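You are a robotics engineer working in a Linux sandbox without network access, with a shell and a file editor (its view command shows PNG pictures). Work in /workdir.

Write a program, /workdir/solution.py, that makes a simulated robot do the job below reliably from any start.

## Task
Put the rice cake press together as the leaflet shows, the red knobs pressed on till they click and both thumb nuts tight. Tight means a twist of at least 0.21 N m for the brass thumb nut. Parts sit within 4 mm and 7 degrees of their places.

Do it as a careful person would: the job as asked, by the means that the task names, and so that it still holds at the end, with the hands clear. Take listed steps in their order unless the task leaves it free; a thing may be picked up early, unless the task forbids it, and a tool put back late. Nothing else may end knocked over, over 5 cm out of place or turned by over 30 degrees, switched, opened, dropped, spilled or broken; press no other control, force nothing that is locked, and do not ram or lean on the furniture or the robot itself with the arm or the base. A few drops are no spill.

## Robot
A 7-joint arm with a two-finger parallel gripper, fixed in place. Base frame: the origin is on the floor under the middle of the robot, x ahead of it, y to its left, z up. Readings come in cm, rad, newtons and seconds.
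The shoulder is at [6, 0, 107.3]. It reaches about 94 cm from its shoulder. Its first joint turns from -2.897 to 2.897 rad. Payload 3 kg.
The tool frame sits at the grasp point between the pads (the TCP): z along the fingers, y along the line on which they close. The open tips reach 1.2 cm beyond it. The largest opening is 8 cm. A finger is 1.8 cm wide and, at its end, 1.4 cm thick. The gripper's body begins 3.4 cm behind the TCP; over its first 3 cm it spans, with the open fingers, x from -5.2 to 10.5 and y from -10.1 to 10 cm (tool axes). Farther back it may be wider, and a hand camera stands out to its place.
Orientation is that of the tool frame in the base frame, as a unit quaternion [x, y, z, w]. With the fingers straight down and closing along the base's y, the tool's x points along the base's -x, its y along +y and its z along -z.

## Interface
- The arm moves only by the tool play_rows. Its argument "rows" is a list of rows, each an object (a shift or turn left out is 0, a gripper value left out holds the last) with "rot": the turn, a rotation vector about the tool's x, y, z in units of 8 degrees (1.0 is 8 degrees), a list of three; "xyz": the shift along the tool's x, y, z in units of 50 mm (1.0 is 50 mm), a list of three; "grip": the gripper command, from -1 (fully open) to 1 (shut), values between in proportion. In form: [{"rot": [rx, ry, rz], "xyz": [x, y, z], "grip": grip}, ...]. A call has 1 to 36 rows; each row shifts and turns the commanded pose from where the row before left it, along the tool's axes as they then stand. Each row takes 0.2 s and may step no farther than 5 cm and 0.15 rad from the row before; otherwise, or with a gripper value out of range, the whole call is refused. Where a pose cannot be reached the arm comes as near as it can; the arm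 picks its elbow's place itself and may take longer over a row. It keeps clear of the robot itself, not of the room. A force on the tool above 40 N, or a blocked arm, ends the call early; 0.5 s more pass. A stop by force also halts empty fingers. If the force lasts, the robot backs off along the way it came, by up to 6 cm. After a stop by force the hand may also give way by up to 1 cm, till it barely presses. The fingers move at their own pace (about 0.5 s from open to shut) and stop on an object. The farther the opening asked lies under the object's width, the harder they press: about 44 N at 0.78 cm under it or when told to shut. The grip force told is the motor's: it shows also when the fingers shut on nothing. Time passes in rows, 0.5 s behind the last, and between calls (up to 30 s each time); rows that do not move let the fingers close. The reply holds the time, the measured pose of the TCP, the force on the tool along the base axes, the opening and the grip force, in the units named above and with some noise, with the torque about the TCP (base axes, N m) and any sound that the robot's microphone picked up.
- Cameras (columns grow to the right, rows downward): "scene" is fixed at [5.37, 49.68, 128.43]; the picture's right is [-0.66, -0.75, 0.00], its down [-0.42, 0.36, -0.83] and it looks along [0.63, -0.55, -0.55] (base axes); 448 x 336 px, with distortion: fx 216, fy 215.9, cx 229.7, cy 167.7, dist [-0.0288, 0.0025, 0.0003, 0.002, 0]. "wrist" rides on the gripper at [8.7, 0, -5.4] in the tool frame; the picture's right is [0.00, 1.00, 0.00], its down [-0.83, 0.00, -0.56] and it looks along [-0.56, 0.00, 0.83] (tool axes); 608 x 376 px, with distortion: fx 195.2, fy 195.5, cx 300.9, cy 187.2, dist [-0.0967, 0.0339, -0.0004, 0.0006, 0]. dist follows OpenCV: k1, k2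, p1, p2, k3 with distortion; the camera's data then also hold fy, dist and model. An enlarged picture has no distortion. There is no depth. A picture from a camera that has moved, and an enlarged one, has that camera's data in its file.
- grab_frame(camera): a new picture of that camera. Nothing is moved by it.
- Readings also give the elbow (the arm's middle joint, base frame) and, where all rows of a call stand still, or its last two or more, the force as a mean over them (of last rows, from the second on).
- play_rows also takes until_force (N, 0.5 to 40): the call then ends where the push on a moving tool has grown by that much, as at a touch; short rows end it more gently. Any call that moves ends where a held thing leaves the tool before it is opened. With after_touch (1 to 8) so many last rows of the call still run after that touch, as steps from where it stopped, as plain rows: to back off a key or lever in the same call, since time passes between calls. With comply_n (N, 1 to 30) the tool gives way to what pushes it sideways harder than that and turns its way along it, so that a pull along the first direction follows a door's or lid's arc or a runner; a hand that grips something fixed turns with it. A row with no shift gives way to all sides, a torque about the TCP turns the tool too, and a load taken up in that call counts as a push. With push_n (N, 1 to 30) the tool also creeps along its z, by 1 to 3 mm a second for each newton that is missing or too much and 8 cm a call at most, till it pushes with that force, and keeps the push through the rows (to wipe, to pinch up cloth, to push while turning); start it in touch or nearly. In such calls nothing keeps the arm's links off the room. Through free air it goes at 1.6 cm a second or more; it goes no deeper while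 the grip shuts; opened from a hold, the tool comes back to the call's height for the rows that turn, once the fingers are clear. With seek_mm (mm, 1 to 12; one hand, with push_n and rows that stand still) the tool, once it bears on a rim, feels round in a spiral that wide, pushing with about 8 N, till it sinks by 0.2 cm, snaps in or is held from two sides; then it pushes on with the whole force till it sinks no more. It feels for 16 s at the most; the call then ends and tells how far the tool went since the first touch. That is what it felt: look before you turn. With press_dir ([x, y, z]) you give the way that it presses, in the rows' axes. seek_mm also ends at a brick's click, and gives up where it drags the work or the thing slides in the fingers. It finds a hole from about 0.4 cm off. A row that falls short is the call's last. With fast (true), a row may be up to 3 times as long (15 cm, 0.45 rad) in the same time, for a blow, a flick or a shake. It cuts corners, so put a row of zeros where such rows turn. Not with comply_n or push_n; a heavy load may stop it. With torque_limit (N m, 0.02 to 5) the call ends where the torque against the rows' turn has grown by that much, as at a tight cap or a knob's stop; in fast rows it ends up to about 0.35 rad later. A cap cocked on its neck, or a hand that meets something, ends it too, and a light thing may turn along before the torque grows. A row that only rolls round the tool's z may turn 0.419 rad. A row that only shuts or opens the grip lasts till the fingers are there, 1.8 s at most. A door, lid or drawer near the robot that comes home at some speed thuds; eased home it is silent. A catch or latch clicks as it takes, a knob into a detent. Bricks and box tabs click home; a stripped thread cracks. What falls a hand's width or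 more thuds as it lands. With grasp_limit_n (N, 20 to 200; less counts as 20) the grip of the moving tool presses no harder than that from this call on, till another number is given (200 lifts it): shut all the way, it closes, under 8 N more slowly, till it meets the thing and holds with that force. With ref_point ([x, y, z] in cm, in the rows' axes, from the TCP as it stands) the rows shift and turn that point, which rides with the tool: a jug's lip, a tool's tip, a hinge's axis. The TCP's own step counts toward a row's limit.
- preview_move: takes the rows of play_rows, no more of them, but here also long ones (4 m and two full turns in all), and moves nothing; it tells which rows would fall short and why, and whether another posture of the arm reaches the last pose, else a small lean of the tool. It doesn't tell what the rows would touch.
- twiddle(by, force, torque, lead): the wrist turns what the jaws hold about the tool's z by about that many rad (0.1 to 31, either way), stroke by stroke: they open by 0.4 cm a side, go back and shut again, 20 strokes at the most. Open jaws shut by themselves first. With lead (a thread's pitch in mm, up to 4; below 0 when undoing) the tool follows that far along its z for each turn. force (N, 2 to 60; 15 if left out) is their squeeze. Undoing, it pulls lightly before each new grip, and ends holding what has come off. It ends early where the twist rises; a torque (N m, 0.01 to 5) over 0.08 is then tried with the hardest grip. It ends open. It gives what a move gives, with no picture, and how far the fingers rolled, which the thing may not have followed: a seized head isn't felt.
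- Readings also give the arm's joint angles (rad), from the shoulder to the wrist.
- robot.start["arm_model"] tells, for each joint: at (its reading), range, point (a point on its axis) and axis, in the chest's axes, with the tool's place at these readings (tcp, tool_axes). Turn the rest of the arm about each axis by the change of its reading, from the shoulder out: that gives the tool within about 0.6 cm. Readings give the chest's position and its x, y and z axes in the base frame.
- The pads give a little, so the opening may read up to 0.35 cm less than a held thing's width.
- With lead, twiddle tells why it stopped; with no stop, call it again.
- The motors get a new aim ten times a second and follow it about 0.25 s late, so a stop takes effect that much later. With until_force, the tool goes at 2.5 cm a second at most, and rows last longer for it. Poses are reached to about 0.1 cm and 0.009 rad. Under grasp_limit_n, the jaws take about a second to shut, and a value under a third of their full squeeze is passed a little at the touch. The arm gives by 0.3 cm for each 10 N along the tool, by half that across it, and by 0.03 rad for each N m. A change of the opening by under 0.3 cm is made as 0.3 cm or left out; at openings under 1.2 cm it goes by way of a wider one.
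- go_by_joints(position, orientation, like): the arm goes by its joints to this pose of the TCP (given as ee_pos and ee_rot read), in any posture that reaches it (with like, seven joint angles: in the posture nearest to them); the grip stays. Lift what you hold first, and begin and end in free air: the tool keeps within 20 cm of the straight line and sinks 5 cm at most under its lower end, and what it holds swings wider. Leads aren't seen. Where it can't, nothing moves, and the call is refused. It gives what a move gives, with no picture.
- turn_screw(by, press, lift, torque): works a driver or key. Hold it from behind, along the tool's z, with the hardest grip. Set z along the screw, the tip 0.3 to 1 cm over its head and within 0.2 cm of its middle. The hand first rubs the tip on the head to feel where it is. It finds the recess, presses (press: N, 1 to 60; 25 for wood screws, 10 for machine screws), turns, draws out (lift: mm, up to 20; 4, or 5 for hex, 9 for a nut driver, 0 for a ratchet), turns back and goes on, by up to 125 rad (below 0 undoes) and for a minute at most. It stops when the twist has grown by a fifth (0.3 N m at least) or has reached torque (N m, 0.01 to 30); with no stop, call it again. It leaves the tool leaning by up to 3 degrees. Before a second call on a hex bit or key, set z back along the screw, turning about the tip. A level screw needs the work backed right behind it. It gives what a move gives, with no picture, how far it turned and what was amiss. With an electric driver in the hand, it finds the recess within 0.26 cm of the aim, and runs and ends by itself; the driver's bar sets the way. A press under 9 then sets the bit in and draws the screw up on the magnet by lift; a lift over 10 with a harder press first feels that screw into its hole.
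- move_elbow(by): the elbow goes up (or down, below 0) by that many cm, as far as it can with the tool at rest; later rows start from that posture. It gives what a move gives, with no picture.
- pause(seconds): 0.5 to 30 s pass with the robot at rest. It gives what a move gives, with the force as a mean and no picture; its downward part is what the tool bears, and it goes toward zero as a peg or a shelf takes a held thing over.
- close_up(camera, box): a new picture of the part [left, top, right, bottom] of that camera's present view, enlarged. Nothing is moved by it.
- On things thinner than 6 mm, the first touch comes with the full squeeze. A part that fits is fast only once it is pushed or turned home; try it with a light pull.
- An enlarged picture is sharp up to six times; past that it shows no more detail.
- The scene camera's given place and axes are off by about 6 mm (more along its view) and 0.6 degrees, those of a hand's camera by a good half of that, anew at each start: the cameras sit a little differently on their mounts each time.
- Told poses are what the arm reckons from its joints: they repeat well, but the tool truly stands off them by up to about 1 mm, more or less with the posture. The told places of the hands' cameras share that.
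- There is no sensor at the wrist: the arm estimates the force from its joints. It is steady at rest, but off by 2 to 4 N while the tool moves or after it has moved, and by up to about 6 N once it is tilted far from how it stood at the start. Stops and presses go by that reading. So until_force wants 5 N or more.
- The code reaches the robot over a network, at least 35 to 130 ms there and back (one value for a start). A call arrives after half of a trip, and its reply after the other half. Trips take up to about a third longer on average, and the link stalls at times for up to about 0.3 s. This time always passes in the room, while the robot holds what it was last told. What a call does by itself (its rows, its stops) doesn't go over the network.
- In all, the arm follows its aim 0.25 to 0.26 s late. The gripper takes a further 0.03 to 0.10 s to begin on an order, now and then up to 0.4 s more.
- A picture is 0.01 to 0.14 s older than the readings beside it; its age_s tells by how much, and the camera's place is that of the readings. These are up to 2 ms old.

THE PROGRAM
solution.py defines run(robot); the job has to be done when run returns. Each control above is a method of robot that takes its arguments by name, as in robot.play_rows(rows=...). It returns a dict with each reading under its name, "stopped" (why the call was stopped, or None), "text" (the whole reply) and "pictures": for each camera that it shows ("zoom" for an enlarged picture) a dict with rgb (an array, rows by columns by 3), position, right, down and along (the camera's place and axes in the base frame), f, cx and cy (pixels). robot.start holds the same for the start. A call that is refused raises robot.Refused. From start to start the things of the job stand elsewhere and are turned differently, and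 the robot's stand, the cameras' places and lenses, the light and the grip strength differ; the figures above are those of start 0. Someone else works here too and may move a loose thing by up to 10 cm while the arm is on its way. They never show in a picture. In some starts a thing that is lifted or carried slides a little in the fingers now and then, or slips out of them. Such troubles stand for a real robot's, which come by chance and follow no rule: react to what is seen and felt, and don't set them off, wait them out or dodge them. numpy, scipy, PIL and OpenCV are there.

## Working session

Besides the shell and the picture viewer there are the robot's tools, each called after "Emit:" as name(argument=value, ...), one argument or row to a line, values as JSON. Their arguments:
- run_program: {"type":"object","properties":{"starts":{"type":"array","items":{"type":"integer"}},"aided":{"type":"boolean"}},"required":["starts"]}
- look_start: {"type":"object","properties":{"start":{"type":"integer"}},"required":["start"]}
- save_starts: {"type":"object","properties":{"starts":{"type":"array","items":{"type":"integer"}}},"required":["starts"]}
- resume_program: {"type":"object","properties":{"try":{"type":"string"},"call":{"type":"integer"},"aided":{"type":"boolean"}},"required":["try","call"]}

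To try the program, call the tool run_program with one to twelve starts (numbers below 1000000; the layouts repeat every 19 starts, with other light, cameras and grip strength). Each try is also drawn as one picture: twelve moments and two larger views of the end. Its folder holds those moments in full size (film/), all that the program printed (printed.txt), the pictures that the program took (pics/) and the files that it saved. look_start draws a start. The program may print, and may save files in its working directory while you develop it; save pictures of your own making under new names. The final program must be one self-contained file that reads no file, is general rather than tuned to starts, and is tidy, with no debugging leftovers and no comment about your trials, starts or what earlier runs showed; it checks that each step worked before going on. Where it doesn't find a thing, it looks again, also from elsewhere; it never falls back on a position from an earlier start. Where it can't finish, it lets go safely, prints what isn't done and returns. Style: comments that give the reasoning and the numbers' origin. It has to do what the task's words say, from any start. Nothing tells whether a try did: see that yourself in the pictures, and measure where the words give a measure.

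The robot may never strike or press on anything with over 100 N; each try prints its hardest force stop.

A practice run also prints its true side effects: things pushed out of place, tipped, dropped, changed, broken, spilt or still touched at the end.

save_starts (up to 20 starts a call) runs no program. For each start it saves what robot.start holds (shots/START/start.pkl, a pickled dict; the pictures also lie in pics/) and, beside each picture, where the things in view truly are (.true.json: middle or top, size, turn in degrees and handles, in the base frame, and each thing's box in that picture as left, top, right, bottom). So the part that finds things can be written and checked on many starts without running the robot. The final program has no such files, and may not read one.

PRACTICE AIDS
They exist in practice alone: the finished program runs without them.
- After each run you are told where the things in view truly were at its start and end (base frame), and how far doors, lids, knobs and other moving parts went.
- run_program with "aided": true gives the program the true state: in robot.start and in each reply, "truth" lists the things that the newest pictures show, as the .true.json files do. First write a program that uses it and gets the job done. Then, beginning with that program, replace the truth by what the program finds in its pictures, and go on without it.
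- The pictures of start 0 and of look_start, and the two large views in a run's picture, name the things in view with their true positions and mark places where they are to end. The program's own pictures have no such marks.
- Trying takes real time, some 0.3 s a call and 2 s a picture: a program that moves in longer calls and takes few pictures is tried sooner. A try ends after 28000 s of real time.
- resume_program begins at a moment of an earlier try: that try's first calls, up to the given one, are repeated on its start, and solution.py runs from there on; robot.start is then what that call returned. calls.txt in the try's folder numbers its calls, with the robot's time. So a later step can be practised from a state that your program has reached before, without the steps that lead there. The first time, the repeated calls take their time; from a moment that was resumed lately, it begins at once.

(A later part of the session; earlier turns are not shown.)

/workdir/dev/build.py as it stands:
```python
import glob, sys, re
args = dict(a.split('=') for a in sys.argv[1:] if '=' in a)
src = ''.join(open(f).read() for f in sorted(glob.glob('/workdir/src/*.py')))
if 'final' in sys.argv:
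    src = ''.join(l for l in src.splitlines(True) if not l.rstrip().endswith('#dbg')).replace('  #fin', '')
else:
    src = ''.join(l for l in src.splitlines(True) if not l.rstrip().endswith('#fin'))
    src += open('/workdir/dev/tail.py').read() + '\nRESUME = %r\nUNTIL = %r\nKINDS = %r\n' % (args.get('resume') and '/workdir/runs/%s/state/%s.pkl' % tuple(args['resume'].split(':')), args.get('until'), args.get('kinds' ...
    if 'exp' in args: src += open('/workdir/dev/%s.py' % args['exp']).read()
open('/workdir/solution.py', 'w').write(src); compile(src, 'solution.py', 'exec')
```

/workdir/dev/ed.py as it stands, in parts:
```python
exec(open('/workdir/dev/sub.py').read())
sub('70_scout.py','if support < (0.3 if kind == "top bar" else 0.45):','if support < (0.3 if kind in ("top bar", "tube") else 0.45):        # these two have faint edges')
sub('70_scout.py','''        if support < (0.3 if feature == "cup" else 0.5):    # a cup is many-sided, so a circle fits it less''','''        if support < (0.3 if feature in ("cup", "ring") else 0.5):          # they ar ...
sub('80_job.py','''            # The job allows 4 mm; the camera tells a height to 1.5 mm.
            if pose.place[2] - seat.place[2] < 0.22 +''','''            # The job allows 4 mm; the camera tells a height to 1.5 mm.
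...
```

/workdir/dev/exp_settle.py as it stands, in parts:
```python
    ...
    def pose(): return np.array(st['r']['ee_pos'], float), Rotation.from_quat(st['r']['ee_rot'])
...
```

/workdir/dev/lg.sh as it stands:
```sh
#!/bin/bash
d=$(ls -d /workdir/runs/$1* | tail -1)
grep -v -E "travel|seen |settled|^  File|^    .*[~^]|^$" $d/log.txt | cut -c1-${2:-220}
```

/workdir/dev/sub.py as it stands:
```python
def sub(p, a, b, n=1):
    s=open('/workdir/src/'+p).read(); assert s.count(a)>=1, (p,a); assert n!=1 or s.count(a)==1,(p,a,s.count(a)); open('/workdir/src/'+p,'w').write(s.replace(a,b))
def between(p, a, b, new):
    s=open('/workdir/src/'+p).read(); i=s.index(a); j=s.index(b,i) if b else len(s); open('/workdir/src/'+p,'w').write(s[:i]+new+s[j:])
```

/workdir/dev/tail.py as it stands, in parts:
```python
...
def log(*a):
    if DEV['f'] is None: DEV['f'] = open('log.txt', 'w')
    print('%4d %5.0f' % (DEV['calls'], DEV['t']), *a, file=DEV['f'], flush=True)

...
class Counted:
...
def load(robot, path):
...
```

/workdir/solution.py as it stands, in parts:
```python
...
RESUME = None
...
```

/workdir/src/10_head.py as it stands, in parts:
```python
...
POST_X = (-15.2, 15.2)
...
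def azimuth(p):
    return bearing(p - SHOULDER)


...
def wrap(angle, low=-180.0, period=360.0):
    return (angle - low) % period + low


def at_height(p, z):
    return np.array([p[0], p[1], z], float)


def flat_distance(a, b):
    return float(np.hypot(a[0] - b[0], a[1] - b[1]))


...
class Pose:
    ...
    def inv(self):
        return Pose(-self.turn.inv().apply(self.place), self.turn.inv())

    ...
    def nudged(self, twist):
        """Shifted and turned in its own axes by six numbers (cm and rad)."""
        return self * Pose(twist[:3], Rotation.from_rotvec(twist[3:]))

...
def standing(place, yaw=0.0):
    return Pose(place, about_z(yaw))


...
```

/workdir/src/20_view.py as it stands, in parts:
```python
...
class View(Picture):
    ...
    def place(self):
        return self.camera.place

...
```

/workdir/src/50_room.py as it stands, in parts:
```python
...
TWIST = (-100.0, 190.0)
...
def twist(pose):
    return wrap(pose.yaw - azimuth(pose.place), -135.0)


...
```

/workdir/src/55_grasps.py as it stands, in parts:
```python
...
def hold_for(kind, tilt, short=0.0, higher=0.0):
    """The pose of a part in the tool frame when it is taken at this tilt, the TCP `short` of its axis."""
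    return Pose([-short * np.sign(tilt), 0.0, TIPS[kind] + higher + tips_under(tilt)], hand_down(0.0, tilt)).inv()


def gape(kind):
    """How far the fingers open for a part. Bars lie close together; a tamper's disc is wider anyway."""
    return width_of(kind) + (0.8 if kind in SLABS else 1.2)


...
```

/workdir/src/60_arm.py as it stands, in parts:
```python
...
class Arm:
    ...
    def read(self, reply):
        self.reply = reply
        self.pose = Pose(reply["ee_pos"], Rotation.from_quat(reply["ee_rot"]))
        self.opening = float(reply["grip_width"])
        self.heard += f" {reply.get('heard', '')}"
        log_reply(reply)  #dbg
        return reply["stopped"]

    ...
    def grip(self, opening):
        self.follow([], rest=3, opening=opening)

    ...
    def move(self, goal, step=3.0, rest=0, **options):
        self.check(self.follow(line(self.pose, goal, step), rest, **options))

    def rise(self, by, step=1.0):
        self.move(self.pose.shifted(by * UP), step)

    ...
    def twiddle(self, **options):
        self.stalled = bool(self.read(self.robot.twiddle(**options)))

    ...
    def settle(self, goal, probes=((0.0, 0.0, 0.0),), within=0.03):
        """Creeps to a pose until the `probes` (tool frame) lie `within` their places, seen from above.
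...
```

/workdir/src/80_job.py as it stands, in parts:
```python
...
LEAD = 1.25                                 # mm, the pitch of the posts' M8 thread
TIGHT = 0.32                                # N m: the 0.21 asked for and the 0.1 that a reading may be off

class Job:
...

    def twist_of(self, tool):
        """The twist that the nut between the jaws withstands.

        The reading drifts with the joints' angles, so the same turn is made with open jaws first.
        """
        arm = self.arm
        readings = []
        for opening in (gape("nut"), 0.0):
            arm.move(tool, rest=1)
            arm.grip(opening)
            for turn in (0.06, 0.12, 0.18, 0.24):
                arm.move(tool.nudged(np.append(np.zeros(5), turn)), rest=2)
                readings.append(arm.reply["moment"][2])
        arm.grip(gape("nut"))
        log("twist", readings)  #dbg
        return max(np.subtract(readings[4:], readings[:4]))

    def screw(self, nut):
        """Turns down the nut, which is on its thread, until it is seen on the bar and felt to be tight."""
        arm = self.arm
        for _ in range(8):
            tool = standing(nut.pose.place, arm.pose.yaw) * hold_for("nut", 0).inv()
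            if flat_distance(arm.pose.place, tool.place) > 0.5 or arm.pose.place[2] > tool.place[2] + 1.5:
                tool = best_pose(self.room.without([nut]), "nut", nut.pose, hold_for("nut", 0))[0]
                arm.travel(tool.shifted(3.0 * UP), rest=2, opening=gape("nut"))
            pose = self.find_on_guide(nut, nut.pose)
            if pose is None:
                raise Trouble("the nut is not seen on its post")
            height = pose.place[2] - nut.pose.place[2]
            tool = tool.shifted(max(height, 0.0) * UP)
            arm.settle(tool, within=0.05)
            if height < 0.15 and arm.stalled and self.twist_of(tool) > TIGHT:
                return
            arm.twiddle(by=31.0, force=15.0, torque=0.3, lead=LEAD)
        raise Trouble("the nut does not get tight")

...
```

View /workdir/runs/049_start34/film.png

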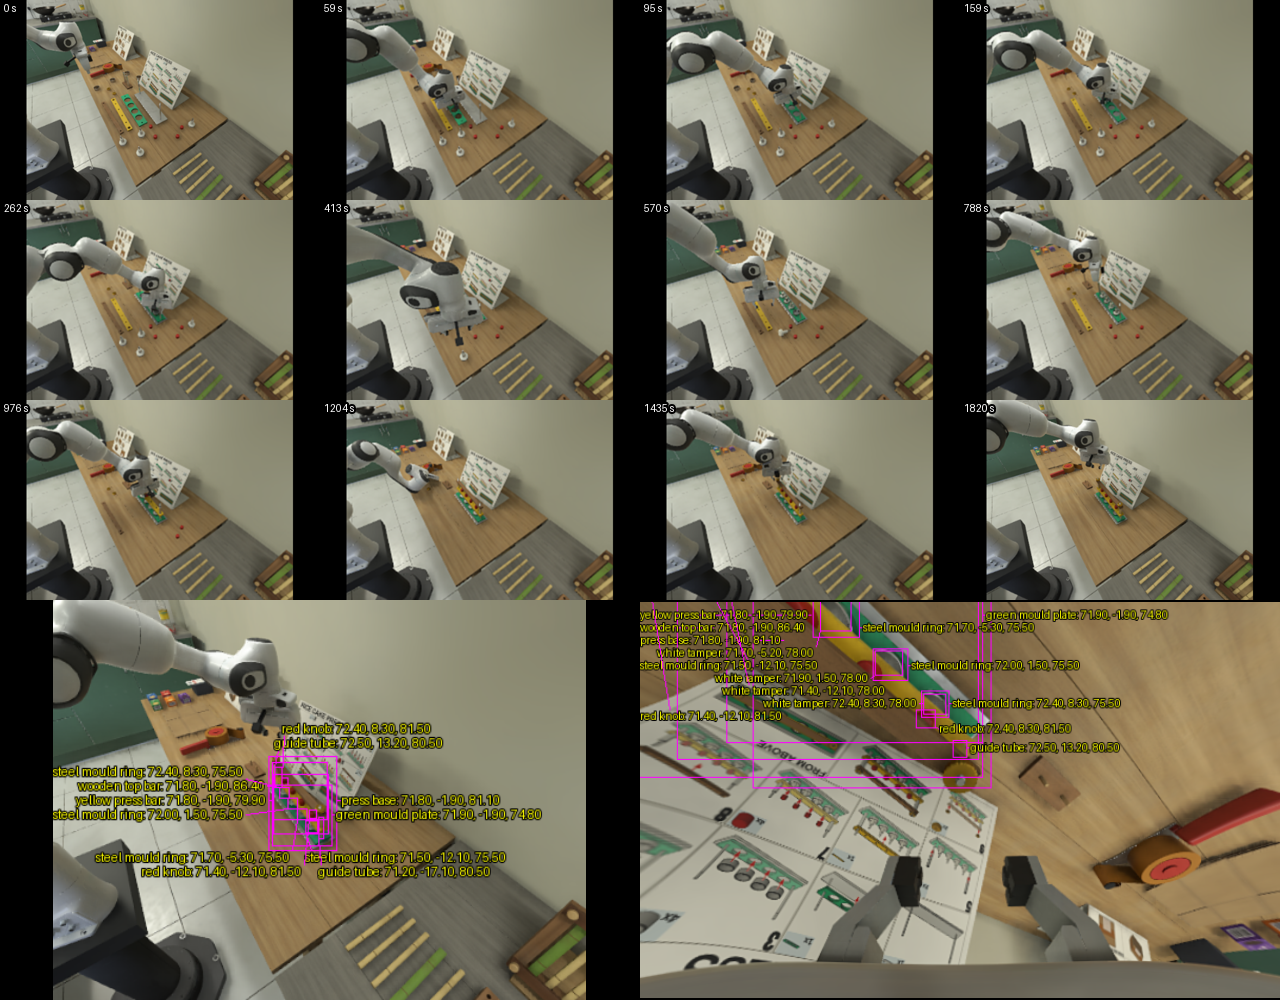

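```bash
cd /workdir; for s in 34 35 29 26; do echo "== $s"; dev/lg.sh 049_start$s 200 | sed -n '/===== nut0/,$p' | grep -E "=====|twist|fingers rolled|after nut" | sed -E 's/\[[-0-9., ]*\] \[[-0-9., ]*\] [0-9.]+ //; s/the twist at the wrist rose to the torque asked for/TORQUE/' | cut -c1-120; done
```

```text
== 34
 602  1116 ===== nut0
 742  1370 after nut [0.   0.   0.76] 0.75 0.0
 743  1370 after nut [0.   0.   0.76] 0.74 0.0
 744  1435    !  {'fingers rolled': 19.199, 'strokes': 7}
 745  1435 after nut [ 0.   -0.07  0.36] 0.7 0.0
 747  1496    !  {'fingers rolled': 15.708, 'strokes': 6}
 748  1496 after nut [ 0.   -0.07  0.05] 0.69 0.0
 749  1520    ! TORQUE {'fingers rolled': 2.601, 'strokes': 3}
 750  1520 after nut [-0.   -0.05 -0.01] 0.7 0.0
 765  1540 twist [-0.3, 0.0, -0.34, -0.22, 0.13, 0.34, 0.21, 0.56]
 766  1541 ===== nut1
 788  1574 after nut [ 0.   -0.06  0.73] 0.69 0.0
 789  1574 after nut [-0.   -0.06  0.73] 0.68 0.0
 790  1636    !  {'fingers rolled': 16.232, 'strokes': 6}
 791  1636 after nut [ 0.   -0.09  0.38] 0.74 0.0
 795  1699    !  {'fingers rolled': 15.708, 'strokes': 6}
 796  1699 after nut [ 0.   -0.04  0.09] 0.71 0.0
 797  1734    ! TORQUE {'fingers rolled': 5.69, 'strokes': 4}
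 798  1734 after nut [ 0.   -0.03 -0.02] 0.66 0.0
 812  1752 twist [-0.13, -0.03, -0.29, -0.26, 0.06, 0.3, 0.26, 0.61]
 816  1766 after nut [ 0.   -0.01 -0.02] 0.68 0.0
 832  1786 twist [-0.13, -0.1, 0.06, -0.03, 0.04, -0.12, -0.09, -0.2]
 833  1797    ! TORQUE {'fingers rolled': 0.035, 'strokes': 2}
 834  1797 after nut [ 0.   -0.03 -0.04] 0.69 0.0
 847  1814 twist [-0.15, -0.19, -0.1, -0.13, 0.6, 0.25, 0.2, 0.57]
== 35
 530   875 ===== nut0
 554   904 after nut [ 0.   -0.01  0.73] 0.69 0.0
 555   904 after nut [-0.   -0.01  0.73] 0.7 0.0
 557   970    !  {'fingers rolled': 19.548, 'strokes': 7}
 558   970 after nut [ 0.   -0.02  0.37] 0.71 0.0
 559  1033    !  {'fingers rolled': 15.708, 'strokes': 6}
 560  1033 after nut [ 0.   -0.05  0.02] 0.66 0.0
 561  1080    ! TORQUE {'fingers rolled': 6.353, 'strokes': 5}
 562  1080 after nut [-0.    0.04 -0.03] 0.57 0.0
 575  1097 twist [0.37, 0.42, 0.2, 0.21, 0.5, 0.58, 0.57, 0.55]
 576  1098 ===== nut1
 625  1177 after nut [0.   0.02 0.74] 0.73 0.0
 626  1177 after nut [-0.    0.02  0.75] 0.73 0.0
 627  1242    !  {'fingers rolled': 20.071, 'strokes': 7}
 628  1242 after nut [ 0.   -0.05  0.33] 0.81 0.0
 629  1303    !  {'fingers rolled': 15.708, 'strokes': 6}
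 630  1303 after nut [-0.   -0.02  0.02] 0.74 0.0
 632  1328    ! TORQUE {'fingers rolled': 2.286, 'strokes': 3}
 633  1328 after nut [ 0.   -0.05 -0.04] 0.69 0.0
 647  1345 twist [0.24, 0.24, 0.35, 0.27, 0.68, 0.5, 0.65, 0.48]
 650  1355 after nut [ 0.    0.04 -0.01] 0.73 0.0
 664  1372 twist [0.27, 0.2, 0.2, 0.14, 0.39, 0.33, 0.45, 0.21]
 665  1419    ! TORQUE {'fingers rolled': 3.84, 'strokes': 6}
 666  1419 after nut [-0.    0.01 -0.  ] 0.7 0.0
 679  1435 twist [0.26, 0.26, 0.32, 0.4, 0.66, 0.54, 0.46, 0.49]
== 29
 551   934 ===== nut0
 573   960 after nut [ 0.   -0.01  0.72] 0.74 0.0
 574   960 after nut [ 0.   -0.01  0.72] 0.73 0.0
 575  1024    !  {'fingers rolled': 19.373, 'strokes': 7}
 576  1024 after nut [ 0.   -0.05  0.35] 0.57 0.0
 579  1086    !  {'fingers rolled': 15.708, 'strokes': 6}
 580  1086 after nut [ 0.   -0.06  0.05] 0.64 0.0
 583  1113    ! TORQUE {'fingers rolled': 2.705, 'strokes': 3}
 584  1113 after nut [ 0.   -0.06 -0.02] 0.64 0.0
 601  1133 twist [0.24, 0.06, 0.12, -0.11, 0.38, 0.37, 0.37, 0.17]
 602  1184    ! TORQUE {'fingers rolled': 7.871, 'strokes': 5}
 603  1184 after nut [ 0.   -0.03 -0.04] 0.69 0.0
 616  1200 twist [0.1, 0.04, 0.0, 0.01, 0.39, 0.25, 0.33, 0.32]
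 617  1202 ===== nut1
 659  1256 after nut [-0.   -0.05  0.69] 0.71 0.0
 660  1256 after nut [-0.   -0.05  0.69] 0.69 0.0
 661  1318    !  {'fingers rolled': 16.755, 'strokes': 6}
 662  1318 after nut [ 0.   -0.1   0.41] 0.71 0.0
 667  1382    !  {'fingers rolled': 15.708, 'strokes': 6}
 668  1382 after nut [ 0.   -0.09  0.13] 0.71 0.0
 671  1418    ! TORQUE {'fingers rolled': 5.672, 'strokes': 4}
 672  1418 after nut [ 0.   -0.06 -0.04] 0.69 0.0
 685  1434 twist [0.03, 0.16, 0.22, 0.16, 0.33, 0.46, 0.37, 0.29]
 686  1458    ! TORQUE {'fingers rolled': 1.501, 'strokes': 3}
 687  1458 after nut [-0.    0.05  0.01] 0.6 0.0
 702  1476 twist [0.05, 0.04, -0.02, -0.04, 0.46, 0.52, 0.38, 0.24]
 704  1480 after nut [ 0.    0.01 -0.08] 0.71 0.0
 718  1497 twist [-0.11, -0.06, 0.07, -0.06, 0.53, 0.24, 0.32, 0.2]
== 26
 514   869 ===== nut0
 536   895 after nut [-0.   -0.01  0.71] 0.77 0.0
 537   895 after nut [-0.   -0.01  0.71] 0.77 0.0
 539   960    !  {'fingers rolled': 19.199, 'strokes': 7}
 540   960 after nut [-0.   -0.04  0.34] 0.74 0.0
 543  1023    !  {'fingers rolled': 15.708, 'strokes': 6}
 544  1023 after nut [-0.   -0.02  0.02] 0.71 0.0
 545  1048    ! TORQUE {'fingers rolled': 2.601, 'strokes': 3}
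 546  1048 after nut [ 0.   -0.01 -0.03] 0.7 0.0
 559  1066 twist [0.06, -0.01, -0.18, -0.09, 0.24, 0.21, 0.14, 0.25]
 560  1067 ===== nut1
 622  1171 after nut [ 0.   -0.03  0.73] 0.77 0.0
 623  1171 after nut [ 0.   -0.03  0.72] 0.75 0.0
 624  1233    !  {'fingers rolled': 16.581, 'strokes': 6}
 625  1233 after nut [ 0.   -0.03  0.39] 0.7 0.0
 626  1294    !  {'fingers rolled': 15.708, 'strokes': 6}
 627  1294 after nut [ 0.   -0.03  0.09] 0.71 0.0
 628  1329    ! TORQUE {'fingers rolled': 5.69, 'strokes': 4}
 629  1329 after nut [ 0.   -0.03 -0.03] 0.7 0.0
 644  1348 twist [-0.04, 0.0, 0.02, 0.01, 0.18, 0.21, 0.22, 0.22]
 645  1362    ! TORQUE {'fingers rolled': 0.663, 'strokes': 2}
 646  1362 after nut [ 0.   -0.04 -0.03] 0.74 0.0
 659  1378 twist [-0.06, -0.14, -0.14, -0.01, 0.29, 0.22, 0.08, 0.11]
 663  1390 after nut [ 0.    0.03 -0.04] 0.75 0.0
 680  1410 twist [0.08, -0.04, -0.09, -0.06, 0.28, 0.32, 0.2, 0.14]
```

```bash
cd /workdir; grep "gripped nut" runs/049_*/log.txt | awk '{print $1, $NF}' | sort -u | awk '{printf "%s ", $NF}'; echo; cat > dev/e7.py <<'EOF'
def run(robot):
    robot = Counted(robot); job = load(robot, RESUME); arm = job.arm
    def truth():
        r = robot.grab_frame(camera='wrist')
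        ts = [t for t in r['truth'] if 'nut' in t['name'] and flat_distance(t['centre'], arm.pose.place) < 2]
        return ts[0] if ts else None
    log(truth())
    def tr():
        t = truth(); return t and (t['yaw'], t['centre'][2])
    r = robot.twiddle(by=31.0, force=15.0, torque=0.3, lead=LEAD); arm.read(r); log(r['text'].replace('\n', ' | ')); log('truth', tr())
    seat = job.seat('nut', min(POST_X, key=lambda x: flat_distance(job.seat('nut', x).place, arm.pose.place)))
    tool = standing(at_height(arm.pose.place, seat.place[2]), azimuth(arm.pose.place) + 60) * hold_for('nut', 0).inv()
    for stroke in range(9):
        arm.move(tool, rest=1); arm.grip(gape('nut') if stroke in (0, 8) else 0.0); out = []; yaws = [tr()]
        for turn in np.arange(0.1, 0.85, 0.1):
            arm.move(tool.nudged(np.append(np.zeros(5), turn)), rest=2); out.append(arm.reply['moment'][2])
            if turn > 0.35 and turn < 0.45 or turn > 0.75: yaws.append(tr())
        log('stroke', stroke, out, 'mean', round(np.mean(out), 2), yaws, arm.reply['finger_force'], arm.opening)
        arm.grip(gape('nut'))
EOF
python3 dev/build.py resume=049_start26:nut1 exp=e7
```

```text
32.0 32.1 28.7 28.9 29.0 29.1 29.2 27.3 27.8 27.9 25.6 25.7 25.8 25.9 26.7 25.7 26.0 24.8 25.0 26.9 27.0 41.1 41.3 42.6 43.3 43.4 40.6 40.7 40.8 40.9 41.0 30.8 31.0 31.3 26.8 26.9 
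```

Emit:
resume_program(
  try="049_start26",
  call=627,
  aided=true,
)

```text
start 26: the program crashed; ended at 1427 s after 88 calls; force stops 0; side effects: none; picture: runs/050_start26/film.png
truly, at the start (base frame, cm): press base middle [31.1, 52.3, 81.1], turned -47.0 degrees; green mould plate middle [23.4, 45.6, 73.5], turned -44.0 degrees; yellow press bar middle [19.5, 38.0, 73.6], turned -46.0 degrees; wooden top bar middle [17.3, 31.2, 73.6], turned -44.0 degrees; steel mould ring middle [2.6, 53.9, 74.2], turned 104.0 degrees; white tamper middle [49.0, 34.9, 76.7], turned -72.0 degrees; steel mould ring middle [-15.0, 68.3, 74.2], turned -98.0 degrees; white tamper middle [55.3, 19.4, 76.7], turned -53.0 degrees; steel mould ring middle [9.1, 70.1, 74.2], turned -166.0 degrees; white tamper middle [38.3, 16.3, 76.7], turned 144.0 degrees; steel mould ring middle [-2.5, 82.3, 74.2], turned 54.0 degrees; white tamper middle [46.5, 8.4, 76.7], turned -67.0 degrees; guide tube middle [13.5, 83.6, 79.4], turned -73.0 degrees; guide tube middle [15.2, 77.9, 79.4], turned -73.0 degrees; red knob middle [46.1, 25.9, 73.9], turned 64.0 degrees; red knob middle [39.2, 29.7, 73.9], turned 122.0 degrees
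truly, at the end (base frame, cm): press base middle [31.0, 52.0, 81.1], turned -48.0 degrees; green mould plate middle [31.0, 51.9, 74.8], turned -48.0 degrees; yellow press bar middle [31.0, 52.1, 79.9], turned -48.0 degrees; wooden top bar middle [31.0, 52.0, 86.4], turned -48.0 degrees; steel mould ring middle [24.2, 59.5, 75.5], turned 110.0 degrees; white tamper middle [37.8, 44.4, 78.0], turned -167.0 degrees; steel mould ring middle [33.3, 49.5, 75.5], turned -152.0 degrees; white tamper middle [33.4, 49.5, 78.0], turned 0.0 degrees; steel mould ring middle [28.8, 54.5, 75.5], turned -176.0 degrees; white tamper middle [24.2, 59.6, 78.0], turned -150.0 degrees; steel mould ring middle [37.8, 44.4, 75.5], turned -47.0 degrees; white tamper middle [28.8, 54.5, 78.0], turned -90.0 degrees; guide tube middle [41.1, 40.6, 80.5], turned -115.0 degrees; guide tube middle [20.8, 63.3, 80.5], turned -80.0 degrees; red knob middle [28.8, 54.5, 81.5], turned 94.0 degrees; red knob middle [24.2, 59.6, 81.5], turned 8.0 degrees
Traceback (most recent call last):
  File "solution.py", line 2515, in run
    arm.move(tool, rest=1); arm.grip(gape('nut') if stroke in (0, 8) else 0.0); out = []; yaws = [tr()]
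    ~~~~~~~~^^^^^^^^^^^^^^
  File "solution.py", line 1364, in move
    self.check(self.follow(line(self.pose, goal, step), rest, **options))
    ~~~~~~~~~~^^^^^^^^^^^^^^^^^^^^^^^^^^^^^^^^^^^^^^^^^^^^^^^^^^^^^^^^^^^
  File "solution.py", line 1361, in check
    raise Trouble(f"a move was stopped: {stopped}")
<run_path>.Trouble: a move was stopped: the arm fell short
```

```bash
cd /workdir; dev/lg.sh 050_start26 900 | head -30
```

```text
 561  1294 None
 562  1329    ! the twist at the wrist rose to the torque asked for [41.4, 41.15, 88.49] [-1.2, 0.3, -1.4] 4.3 {'fingers rolled': 5.672, 'strokes': 4}
 562  1329 t: 1329.4 | ee_pos: [41.4, 41.15, 88.49] | ee_rot: [0.024, 1.0, 0.0, -0.005] | force: [-1.2, 0.3, -1.4] | mean force: [-1.23, 0.33, -1.4] | moment: [-0.07, -0.15, -0.08] | grip_width: 4.3 | finger_force: 0.0 | joint angles: [1.141, 0.283, -0.279, 2.241, 0.143, 0.639, 0.805] | elbow: [14.9, 14.01, 135.41] | chest position: [0.0, 0.0, 107.31] | chest axes: [[1.0, 0.0, 0.0], [0.0, 1.0, 0.0], [0.0, 0.0, 1.0]] | fingers rolled: 5.672 | strokes: 4 | stopped: the twist at the wrist rose to the torque asked for
 563  1329 truth None
 576  1345 stroke 0 [0.0, 0.0, -0.07, -0.15, -0.1, -0.09, -0.03, 0.0] mean -0.06 [None, None, None] 0.0 4.0
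 590  1360 stroke 1 [-0.05, -0.14, -0.05, 0.2, 0.08, 0.2, 0.12, -0.02] mean 0.04 [None, None, None] 26.4 2.95
 604  1375 stroke 2 [-0.08, -0.18, -0.11, 0.22, 0.34, 0.12, 0.0, 0.09] mean 0.05 [None, None, None] 26.5 2.95
 618  1391 stroke 3 [-0.04, -0.01, -0.22, 0.02, 0.17, 0.11, 0.09, 0.18] mean 0.04 [None, None, None] 25.1 2.95
 632  1406 stroke 4 [0.1, -0.19, -0.16, 0.02, 0.28, 0.11, 0.23, 0.16] mean 0.07 [None, None, None] 25.7 2.92
 646  1422 stroke 5 [0.08, -0.09, -0.32, -0.13, 0.44, 0.1, 0.38, 0.22] mean 0.09 [None, None, None] 26.5 2.92
```

```bash
cd /workdir; cat > dev/e7.py <<'EOF'
def run(robot):
    robot = Counted(robot); job = load(robot, RESUME); arm = job.arm
    def tr(show=False):
        out = []
        for cam in ('wrist', 'scene'):
            r = robot.grab_frame(camera=cam)
            if show: log(cam, [t['name'] for t in r['truth']], r['truth'][0])
            out += [(t['yaw'], t['centre']) for t in r['truth'] if 'nut' in t['name'] and flat_distance(t['centre'], arm.pose.place) < 3]
            if out: break
        return out
    def roll(by, rest=2):
        arm.read(robot.play_rows(rows=[dict(rot=[0, 0, float(np.degrees(by) / 8)])] + [dict()] * rest))
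    def seen():
        arm.rise(2.5); t = tr(); arm.rise(-2.5); return t
    log(tr(True)); log('before', seen())
    r = robot.twiddle(by=31.0, force=15.0, torque=0.3, lead=LEAD); arm.read(r); log('twiddled', seen())
    seat = job.seat('nut', min(POST_X, key=lambda x: flat_distance(job.seat('nut', x).place, arm.pose.place))); log(seat.place, arm.pose.place, arm.pose.tilt)
    tool = standing(at_height(arm.pose.place, seat.place[2]), arm.pose.yaw) * hold_for('nut', 0).inv()
    for stroke in range(8):
        arm.settle(tool, within=0.04); arm.grip(gape('nut') if stroke in (0, 7) else 0.0); out = []; y0 = arm.pose.yaw
        for turn in range(10):
            roll(0.06); out.append(arm.reply['moment'][2])
        f = arm.reply['finger_force'], arm.opening, round(wrap(arm.pose.yaw - y0)), arm.reply['force']
        arm.grip(gape('nut'))
        log('stroke', stroke, out, 'mean', round(np.mean(out), 2), f, seen())
        roll(-0.3, 0); roll(-0.3)
EOF
python3 dev/build.py resume=049_start26:nut1 exp=e7
```

```text
(no output)
```

Emit:
resume_program(
  try="049_start26",
  call=627,
  aided=true,
)

```text
start 26: the program ran to its end; ended at 1495 s after 153 calls; force stops 0; side effects: none; picture: runs/051_start26/film.png
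truly, at the start (base frame, cm): press base middle [31.1, 52.3, 81.1], turned -47.0 degrees; green mould plate middle [23.4, 45.6, 73.5], turned -44.0 degrees; yellow press bar middle [19.5, 38.0, 73.6], turned -46.0 degrees; wooden top bar middle [17.3, 31.2, 73.6], turned -44.0 degrees; steel mould ring middle [2.6, 53.9, 74.2], turned 104.0 degrees; white tamper middle [49.0, 34.9, 76.7], turned -72.0 degrees; steel mould ring middle [-15.0, 68.3, 74.2], turned -98.0 degrees; white tamper middle [55.3, 19.4, 76.7], turned -53.0 degrees; steel mould ring middle [9.1, 70.1, 74.2], turned -166.0 degrees; white tamper middle [38.3, 16.3, 76.7], turned 144.0 degrees; steel mould ring middle [-2.5, 82.3, 74.2], turned 54.0 degrees; white tamper middle [46.5, 8.4, 76.7], turned -67.0 degrees; guide tube middle [13.5, 83.6, 79.4], turned -73.0 degrees; guide tube middle [15.2, 77.9, 79.4], turned -73.0 degrees; red knob middle [46.1, 25.9, 73.9], turned 64.0 degrees; red knob middle [39.2, 29.7, 73.9], turned 122.0 degrees
truly, at the end (base frame, cm): press base middle [31.1, 52.3, 81.1], turned -47.0 degrees; green mould plate middle [31.1, 52.3, 74.8], turned -47.0 degrees; yellow press bar middle [31.1, 52.3, 79.9], turned -47.0 degrees; wooden top bar middle [31.1, 52.3, 86.4], turned -47.0 degrees; steel mould ring middle [24.2, 59.7, 75.5], turned 111.0 degrees; white tamper middle [38.1, 44.9, 78.0], turned -166.0 degrees; steel mould ring middle [33.5, 49.8, 75.5], turned -151.0 degrees; white tamper middle [33.6, 49.9, 78.0], turned 1.0 degrees; steel mould ring middle [28.8, 54.7, 75.5], turned -175.0 degrees; white tamper middle [24.2, 59.8, 78.0], turned -149.0 degrees; steel mould ring middle [38.1, 44.9, 75.5], turned -47.0 degrees; white tamper middle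 [28.9, 54.8, 78.0], turned -89.0 degrees; guide tube middle [41.5, 41.1, 80.5], turned -114.0 degrees; red knob middle [28.9, 54.8, 81.5], turned 95.0 degrees; red knob middle [38.1, 44.9, 81.5], turned 114.0 degrees; red knob middle [33.6, 49.9, 81.5], turned 88.0 degrees
```

```bash
cd /workdir; dev/lg.sh 051_start26 700 | head -30
```

```text
 561  1294 wrist ['press base', 'green mould plate', 'yellow press bar', 'wooden top bar', 'steel mould ring', 'white tamper', 'steel mould ring', 'white tamper', 'steel mould ring', 'white tamper', 'steel mould ring', 'white tamper', 'guide tube', 'red knob', 'red knob', 'red knob'] {'name': 'press base', 'centre': [31.1, 52.3, 81.1], 'size': [35.0, 8.5, 16.2], 'yaw': -47.0, 'tilt': 0, 'foot_top_z': [73.0, 89.2]}
 562  1294 scene ['press base', 'green mould plate', 'yellow press bar', 'wooden top bar', 'steel mould ring', 'white tamper', 'steel mould ring', 'white tamper', 'steel mould ring', 'white tamper', 'steel mould ring', 'white tamper', 'guide tube', 'red knob', 'red knob', 'red knob'] {'name': 'press base', 'centre': [31.1, 52.3, 81.1], 'size': [35.0, 8.5, 16.2], 'yaw': -47.0, 'tilt': 0, 'foot_top_z': [73.0, 89.2]}
 562  1294 []
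 566  1297 before []
 567  1332    ! the twist at the wrist rose to the torque asked for [41.4, 41.15, 88.52] [1.3, 1.2, -0.2] 4.3 {'fingers rolled': 5.672, 'strokes': 4}
 571  1335 twiddled []
 571  1335 [41.45 41.18 87.  ] [41.39 41.15 88.48] -0.4582464835360039
 587  1353 stroke 0 [-0.02, -0.05, -0.09, -0.13, -0.01, -0.08, -0.04, 0.01, -0.04, -0.03] mean -0.05 (0.0, 4.0, -34, [-0.7, 1.9, -1.0]) [(-22.0, [41.5, 41.2, 87.8])]
 608  1376 stroke 1 [0.28, 0.29, 0.34, 0.22, 0.04, 0.19, 0.07, -0.04, -0.12, -0.14] mean 0.11 (26.0, 2.85, -35, [-0.7, 0.0, -0.3]) [(-23.0, [41.5, 41.2, 87.8])]
 625  1395 stroke 2 [0.54, 0.4, 0.31, 0.23, 0.15, 0.21, 0.19, 0.14, -0.02, 0.02] mean 0.22 (26.1, 2.92, -34, [-1.1, 1.4, -0.6]) [(-29.0, [41.5, 41.2, 87.8])]
 642  1415 stroke 3 [-0.3, 0.38, 0.25, 0.27, 0.31, 0.13, 0.06, 0.13, 0.07, -0.06] mean 0.12 (26.1, 2.92, -34, [0.0, 1.5, -0.5]) [(-31.0, [41.5, 41.2, 87.8])]
 660  1435 stroke 4 [-0.23, 0.13, 0.32, 0.22, 0.26, 0.16, 0.09, 0.08, 0.08, 0.06] mean 0.12 (25.5, 2.92, -34, [0.7, 1.6, -1.1]) [(-32.0, [41.5, 41.2, 87.8])]
 677  1454 stroke 5 [-0.11, -0.09, 0.3, 0.2, 0.23, 0.11, 0.16, 0.19, 0.06, 0.09] mean 0.11 (25.6, 2.95, -34, [-1.5, 0.4, -2.8]) [(-33.0, [41.4, 41.2, 87.8])]
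 694  1474 stroke 6 [-0.34, -0.3, 0.32, 0.32, 0.1, 0.13, 0.25, 0.09, 0.0, 0.12] mean 0.07 (26.2, 2.95, -34, [0.3, 3.4, -1.2]) [(-34.0, [41.4, 41.2, 87.8])]
 711  1493 stroke 7 [-0.07, -0.03, 0.05, -0.11, -0.13, -0.1, -0.21, -0.06, -0.07, -0.11] mean -0.08 (0.1, 4.05, -34, [-1.3, 0.9, -1.5]) [(-34.0, [41.4, 41.2, 87.8])]
```

```bash
cd /workdir; python3 - <<'EOF'
exec(open('/workdir/dev/sub.py').read())
J='80_job.py'
between(J,"    def twist_of(self, tool):","    def screw(self, nut):",'''    def twist_of(self, tool):
        """The twist that the nut between the jaws withstands.

        The pads pass on most just after they lie flat on two of its twelve sides, so they are turned by a
        twelfth of a turn. The reading is noisy and drifts with the joints' angles; so the same turn is
        made with open jaws first, and two readings in a row are averaged.
        """
        arm, steps = self.arm, np.arange(9)
        readings = np.zeros((2, len(steps)))
        for row, opening in zip(readings, (gape("nut"), 0.0)):
            arm.settle(tool, within=0.05)
            arm.grip(opening)
            for step in steps:
                arm.move(arm.pose.nudged(np.append(np.zeros(5), 0.06)), rest=2)
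                row[step] = arm.reply["moment"][2]
        arm.grip(gape("nut"))
        twists = readings[1] - np.polyval(np.polyfit(steps, readings[0], 1), steps)
        log("twist", round(twist(tool)), round((twists[1:] + twists[:-1]).max() / 2, 2), readings[0], twists)  #dbg
        return (twists[1:] + twists[:-1]).max() / 2

''')
sub(J,"TIGHT = 0.32                                # N m: the 0.21 asked for and the 0.1 that a reading may be off",
      "TIGHT = 0.28                                # N m: the 0.21 asked for and the 0.07 that a mean of two readings may be off")
sub(J,"""            tool = standing(nut.pose.place, arm.pose.yaw) * hold_for("nut", 0).inv()
""","""            yaw = azimuth(nut.pose.place) + max(twist(arm.pose), TWIST[0] + 30.0)      # with room to turn on
            tool = standing(nut.pose.place, yaw) * hold_for("nut", 0).inv()
""")
EOF
grep -n "def settle" -A22 src/60_arm.py | head -5
dev/lg.sh 049_start35 190 | grep -B14 -A14 "did not go on" | grep -v "hold " | cut -c1-190; for s in 27 28 29 31 37; do dev/lg.sh 049_start$s 150 | grep -B3 -A6 "has moved" | grep -E "last look|TROUBLE|inspect|located"; done;  dev/lg.sh 049_start37 170 | grep -B6 -A3 REGRIP; grep -h SOUGHT runs/049*/log.txt
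```

```text
176:    def settle(self, goal, probes=((0.0, 0.0, 0.0),), within=0.03):
177-        """Creeps to a pose until the `probes` (tool frame) lie `within` their places, seen from above.
178-
179-        The joints stick and then jump by some 0.5 mm, so this takes a few tries.
180-        """
 438   716 ===== knob3
 440   719 located knob [58.91 48.83 73.  ] 0.0 1.0
 440   719 grasp knob 5 -8 67.1
 442   722 last look [ 0.   -0.04  0.  ] 1.0
 445   726 gripped knob 2.06 30.8
 449   730 measured pin [54.16 36.64 74.3 ] [-0.09  0.08] 0.94 from [-0.1  0.1 12. ]
 449   730 aim knob 57 -8 0.4
 454   736    ! stopped in row 6: the force on the tool changed by as much as was aske [54.19, 36.7, 83.64] [-2.1, 1.2, 0.0] 2.03 {}
 454   736 thread knob 8.7 depth -0.22
 455   753    !  [54.22, 36.45, 83.67] [1.2, 4.0, 8.2] 2.03 {'the tool went since the first touch': [-0.01, -0.25, 0.04]}
 455   753 SOUGHT knob [-0.19 -0.04  1.45] [ 0.11 -0.38 -0.87] -0.25
 455   753 TROUBLE the knob did not go on [54.22 36.45 83.67] 2.03 
 459   761    ! stopped in row 10: the force on the tool changed by as much as was ask [47.58, 19.63, 75.1] [-0.2, 0.6, 0.1] 2.03 {}
 459   761 aside knob [47.61 19.66 73.  ] 0.47 tilt -8 -8 lean 0 q [ 1.03  0.55 -0.47  2.41  0.41  0.36 -1.19]
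 471   777 slab base [0.84]
 471   777 slab top bar [0.77, 0.77]
 473   786 located knob [47.82 19.97 73.  ] 0.0 1.0
 473   786 grasp knob 46 -8 41.2
 475   789 last look [-0.03 -0.03  0.  ] 1.0
 479   794 gripped knob 2.12 30.9
 483   800 measured pin [54.22 36.61 74.3 ] [-0.03  0.05] 0.96 from [ 0.1  0.  12. ]
 483   800 aim knob 57 -8 0.4
  40    80 located knob [79.06 41.75 73.  ] 0.0 0.96
  42    83 last look [-0.5  0.4  0. ] 0.0
  42    83 TROUBLE the knob has moved [79.07 41.75 76.86] 3.39 
  62   123 inspect knob [86.  38.6 74. ] 0.0 -> [86.15 38.7  73.92] lean 1 1.0
 221   391 located tamper [80.94 45.75 73.  ] 0.0 0.88
 223   396 last look [-0.39 -0.2   0.  ] 0.08
 223   396 TROUBLE the tamper has moved [80.74 45.23 82.52] 2.96 
 243   435 inspect tamper [74.9 40.3 76.7] 0.0 -> [74.83 40.25 76.7 ] lean 0 0.95
 245   455 located tamper [74.89 40.25 73.  ] 0.0 0.84
 200   365 located tamper [45.56  5.15 73.  ] 0.0 0.92
 202   368 last look [ 0.08 -0.17  0.  ] 0.1
 202   368 TROUBLE the tamper has moved [45.61  5.15 82.08] 3.04 
 222   409 inspect tamper [52.1  9.1 76.7] 0.0 -> [52.06  9.12 76.72] lean 0 0.93
 224   427 located tamper [52.06  9.08 73.  ] 0.0 0.83
 156   248 last look [0.2  0.11 0.  ] 0.1
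 156   248 TROUBLE the tamper has moved [ 46.36 -13.66  82.27] 3.04 
 177   293 inspect tamper [ 48.9 -21.5  76.7] 0.0 -> [ 48.82 -21.42  76.73] lean 0 0.96
 179   306 located tamper [ 48.85 -21.43  73.  ] 0.0 0.93
 250   393 located tamper [68.33 33.57 73.  ] 0.0 0.86
 252   396 last look [-0.13 -0.33  0.  ] 0.1
 252   396 TROUBLE the tamper has moved [68.31 33.66 82.24] 2.96 
 272   435 inspect tamper [70.1 43.5 76.7] 0.0 -> [70.13 43.45 76.71] lean 0 0.95
 274   454 located tamper [70.13 43.45 73.  ] 0.0 0.88
 522   844 level 0.07 [2.0, 1.3, -1.0]
 526   850 hold top bar [0.   0.   0.01] -0.1 0.9 2.34 
 526   850 thread top bar 14.0 depth 0.47
 526   850 level 0.14 [1.7, 1.5, -1.9]
 528   852 home top bar 0.03 [0.7, 1.4, -0.1]
 530   854 after top bar [ 0.   -0.    0.27] 0.72 -0.6
 530   854 REGRIP top bar
 532   855 last look [ 0.   -0.03  0.  ] 0.48
 534   858 gripped top bar 2.34 27.0
 535   858 hold top bar [-0.    0.01 -0.15] -1.4 0.76 2.34 
 252   455 SOUGHT tube [0.03 0.   3.73] [ 0.   -0.16 -0.11] 7.97
  87   173 SOUGHT low ring -0.11
 134   262 SOUGHT low ring 0.01
 327   566 SOUGHT tube [0.01 0.06 3.66] [ 0.   -0.16  0.04] 8.04
 124   212 SOUGHT ring [-0.06 -0.11  0.01] [-0.01  0.09  0.3 ] 0.99
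 173   314 SOUGHT ring [-0.45  0.12  0.45] [-0.53 -0.59 -1.26] 0.55
 175   322 SOUGHT low ring -0.08
 421   830 SOUGHT tube [0.18 0.1  3.64] [ 0.5  -0.68 -0.16] 8.06
 455   753 SOUGHT knob [-0.19 -0.04  1.45] [ 0.11 -0.38 -0.87] -0.25
```

```bash
cd /workdir; python3 - <<'EOF'
exec(open('/workdir/dev/sub.py').read())
sub('80_job.py',"""            arm.settle(tool, within=0.05)
            arm.grip(opening)
""","""            arm.move(tool, rest=1)
            arm.settle(tool, within=0.05)
            arm.grip(opening)
""")
EOF
for f in src/*.py; do awk -v f=$(basename $f) 'length>120 && !/#dbg$/ {print f":"NR": "$0}' $f; done
```

```text
45_find.py:26:     for (a, _), (b, _) in itertools.combinations(plan.peaks(dark * (plan.around(plan.wood(), 0.7, 0.9) > 0.5), 0.5, 1.0), 2):
45_find.py:28:             left, strip, right = (plan.sample(red, np.linspace(a, b, 30) + y * heading(bearing(b - a) + 90)) for y in (-2.2, 0, 2.2))
45_find.py:58:     on_table = cv2.fillConvexPoly(np.zeros(on_base.shape, np.uint8), ((table - plan.corner[:2]) / plan.step).astype(np.int32), 1)
45_find.py:61:     outline = max(cv2.findContours(paper, cv2.RETR_EXTERNAL, cv2.CHAIN_APPROX_NONE)[0], key=cv2.contourArea, default=None)
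47_fallen.py:22:     solid = cv2.erode(cv2.fillPoly(np.zeros((600, 150), np.uint8), [(50 * section + [0, 25]).astype(np.int32)], 1), np.ones((5, 5)))
47_fallen.py:24:     rays = edges[:, :1] + np.arange(0.1, 6.0, 0.1)[:, None] * (sight / np.linalg.norm(sight, axis=1, keepdims=True))[:, None]
47_fallen.py:37:             edges.append(straight(centre - run, centre + run, a * axes[i] + b * axes[j], spacing=0.6 if along == 0 else 0.25))
47_fallen.py:78:         agree += hollow * max(sight @ end.axis(2) / np.linalg.norm(sight), 0.0) ** 2 * (0.8 - red[:2].mean() / red[2:].mean())
47_fallen.py:109:         pose, support = fit(views, "fallen " + kind, pose, range(6 if kind in SLABS else 5), reaches=(0.45, 0.3, 0.15, 0.1, 0.1))
47_fallen.py:110:         return pose, support * all(np.linalg.norm(middle_of(kind, pose) - middle_of(kind, other.pose)) > 1.0 for other in others)
47_fallen.py:114:         fits += [refined(fit(views, kind, floor.shifted(z * UP), (0, 1), shifts_in(X, Y, 3.0, 0.15), 0.15, (0.3, 0.15))[0])
47_fallen.py:116:     for _ in range(2):                      # a glint may have been taken for an edge; so the fit is also begun beside it
47_fallen.py:135:         scores.append(cv2.filter2D(field.astype(np.float32), -1, (on / on.sum() - beside / beside.sum()).astype(np.float32)))
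47_fallen.py:153:         free = cv2.fillConvexPoly(np.zeros(plan.seen.shape, np.uint8), cells(np.insert(room.table, 2, TABLE, axis=1)), 1)
47_fallen.py:163:             # How far the part reaches from its middle, and the area (cm2) that it shows at least when it lies in the open
47_fallen.py:167:             sights = [(standing(at_height(place, TABLE)), min(score, 1.0)) for place, score in plan.peaks(shown, 0.2, radius + 1)]
50_room.py:154:         return np.max([z * np.sin(lean) - y * np.cos(lean), np.abs(x) - width / 2, z + TABLE - LEAFLET_TOP, y - 20.0], axis=0)
50_room.py:195:         return self.leaflet_gap(sight).min() < 0 or bool(press and cKDTree(np.vstack(press)).query(sight)[0].min() < 0.9)
55_grasps.py:30:     """A tube is let go a little over its seat, since the post would meet the palm; `again`, it is held nearer its top."""
55_grasps.py:120:             holds.append((hold, set_down(kind, hold)[1] + 5 * np.sum(np.abs(place))))   # a deep grip is worth a few degrees
55_grasps.py:183:         return 3 * min(gaps[:4]) + np.mean(gaps) - (flat_distance(middle, SHOULDER) > 70) * 3.0 * way @ heading(azimuth(middle))
55_grasps.py:185:     for way, length in itertools.product(sorted(map(heading, range(0, 360, 15)), key=openness, reverse=True), (6.0, 2.0)):
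60_arm.py:27:     count = max(1, int(np.ceil(max(length / 3.5, (np.radians(abs(change[0] + change[3])) + np.linalg.norm(lean)) / 0.13))))
60_arm.py:62:         rows = [{"xyz": (step.place / 5).tolist(), "rot": (step.turn.as_rotvec(degrees=True) / 8).tolist()} for step in steps]
60_arm.py:199:             self.follow(line(self.pose, self.pose.shifted((z - self.pose.place[2]) / up[2] * up), step), until_force=force)
70_scout.py:144:             places.sort(key=lambda found: (0 if lost is None else flat_distance(found[0].place, lost.place) / 100) - found[1])
70_scout.py:210:                 sights += [(flat_distance(place, view.place) / (view.place[2] - foot), Thing(kind, standing(place), score))
70_scout.py:211:                            for place, score in find_round(view, kind, foot, view.place if middle is None else middle, half, possible)]
70_scout.py:230:             if any(thing.fallen and flat_distance(middle_of(kind, thing.pose), new.pose.place) < 4.0 for thing in unseen):
70_scout.py:265:         pose, support = fit([view], kind, thing.pose, (0, 1, 5) if kind in SLABS else (0, 1), shifts_in(X, Y, 0.6, 0.05))
70_scout.py:282:         found, support = max((fit([view], feature, pose, (0, 1), shifts_in(X, Y, half, 0.04)) for half in (0.2, 0.5, 1.2)),
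80_job.py:40:             opening = width + np.clip(self.room.without([thing]).gaps([grasp], finger_boxes(width), arm=False)[0], 0.25, 0.8)
80_job.py:88:         for x, y, yaw in itertools.product(range(-51, 52, 3), range(-21, 28, 3), (0, 45, 90, 135) if kind in SLABS else (0,)):
80_job.py:103:         def allowed(tool):                  # the hand can tilt far over a lying part only if that points away from the robot
80_job.py:104:             return at_ease(tool) and (lean < 60 or abs(wrap(bearing((tool * arm.hold).axis(2)) - azimuth(tool.place))) < 25)
80_job.py:170: TIGHT = 0.28                                # N m: the 0.21 asked for and the 0.07 that a mean of two readings may be off
80_job.py:231:                                    and any_grasp(self.room, thing) is not None), filter(None, map(self.in_the_way, things)))
80_job.py:255:         near = [thing for other in ROUND for thing in self.room.loose(other) if flat_distance(thing.pose.place, seat.place) < 18]
80_job.py:265:             things = [crowding] if crowding else sorted(room.loose(kind), key=lambda thing: flat_distance(thing.pose.place, SHOULDER))
80_job.py:406:         if flat_distance(arm.pose.place, seat.place) > 1.5 or arm.pose.place[2] > thing.pose.place[2] + height_of(kind) + 3.0:
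80_job.py:409:         view, seat = self.eye.between(), standing(seat.place, wrap(seat.yaw, arm.pose.yaw - 90, 180) if kind in SLABS else arm.pose.yaw)
80_job.py:410:         fits = [fit_upright(view, SEATED.get(kind, kind), seat.shifted(z * UP), -0.4, 0.9) for z in np.arange(0.0, highest, 1.2)]
80_job.py:419:             tool, mark = best_pose(self.room.without([thing]), thing.kind, pose, hold_for(thing.kind, tilt), twist(self.arm.pose))
80_job.py:548:             for nut in [thing] + [other for other in self.room.things if other.kind == kind and other.fitted and other is not thing]:
```

```bash
cd /workdir; ls; wc -l src/*.py; cat dev/build.py
```

```text
dev
pics
runs
shots
solution.py
src
src_bak1
src_bak2
src_bak3
src_bak4
src_bak5
src_bak6
src_bak7
src_bak8
start0
states
v
   171 src/10_head.py
   195 src/20_view.py
   211 src/40_fit.py
   134 src/45_find.py
   175 src/47_fallen.py
   195 src/50_room.py
   196 src/55_grasps.py
   243 src/60_arm.py
   307 src/70_scout.py
   580 src/80_job.py
  2407 total
import glob, sys, re
args = dict(a.split('=') for a in sys.argv[1:] if '=' in a)
src = ''.join(open(f).read() for f in sorted(glob.glob('/workdir/src/*.py')))
if 'final' in sys.argv:
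    src = ''.join(l for l in src.splitlines(True) if not l.rstrip().endswith('#dbg')).replace('  #fin', '')
else:
    src = ''.join(l for l in src.splitlines(True) if not l.rstrip().endswith('#fin'))
    src += open('/workdir/dev/tail.py').read() + '\nRESUME = %r\nUNTIL = %r\nKINDS = %r\n' % (args.get('resume') and '/workdir/runs/%s/state/%s.pkl' % tuple(args['resume'].split(':')), args.get('until'), args.get('kinds'))
    if 'exp' in args: src += open('/workdir/dev/%s.py' % args['exp']).read()
open('/workdir/solution.py', 'w').write(src); compile(src, 'solution.py', 'exec')
```

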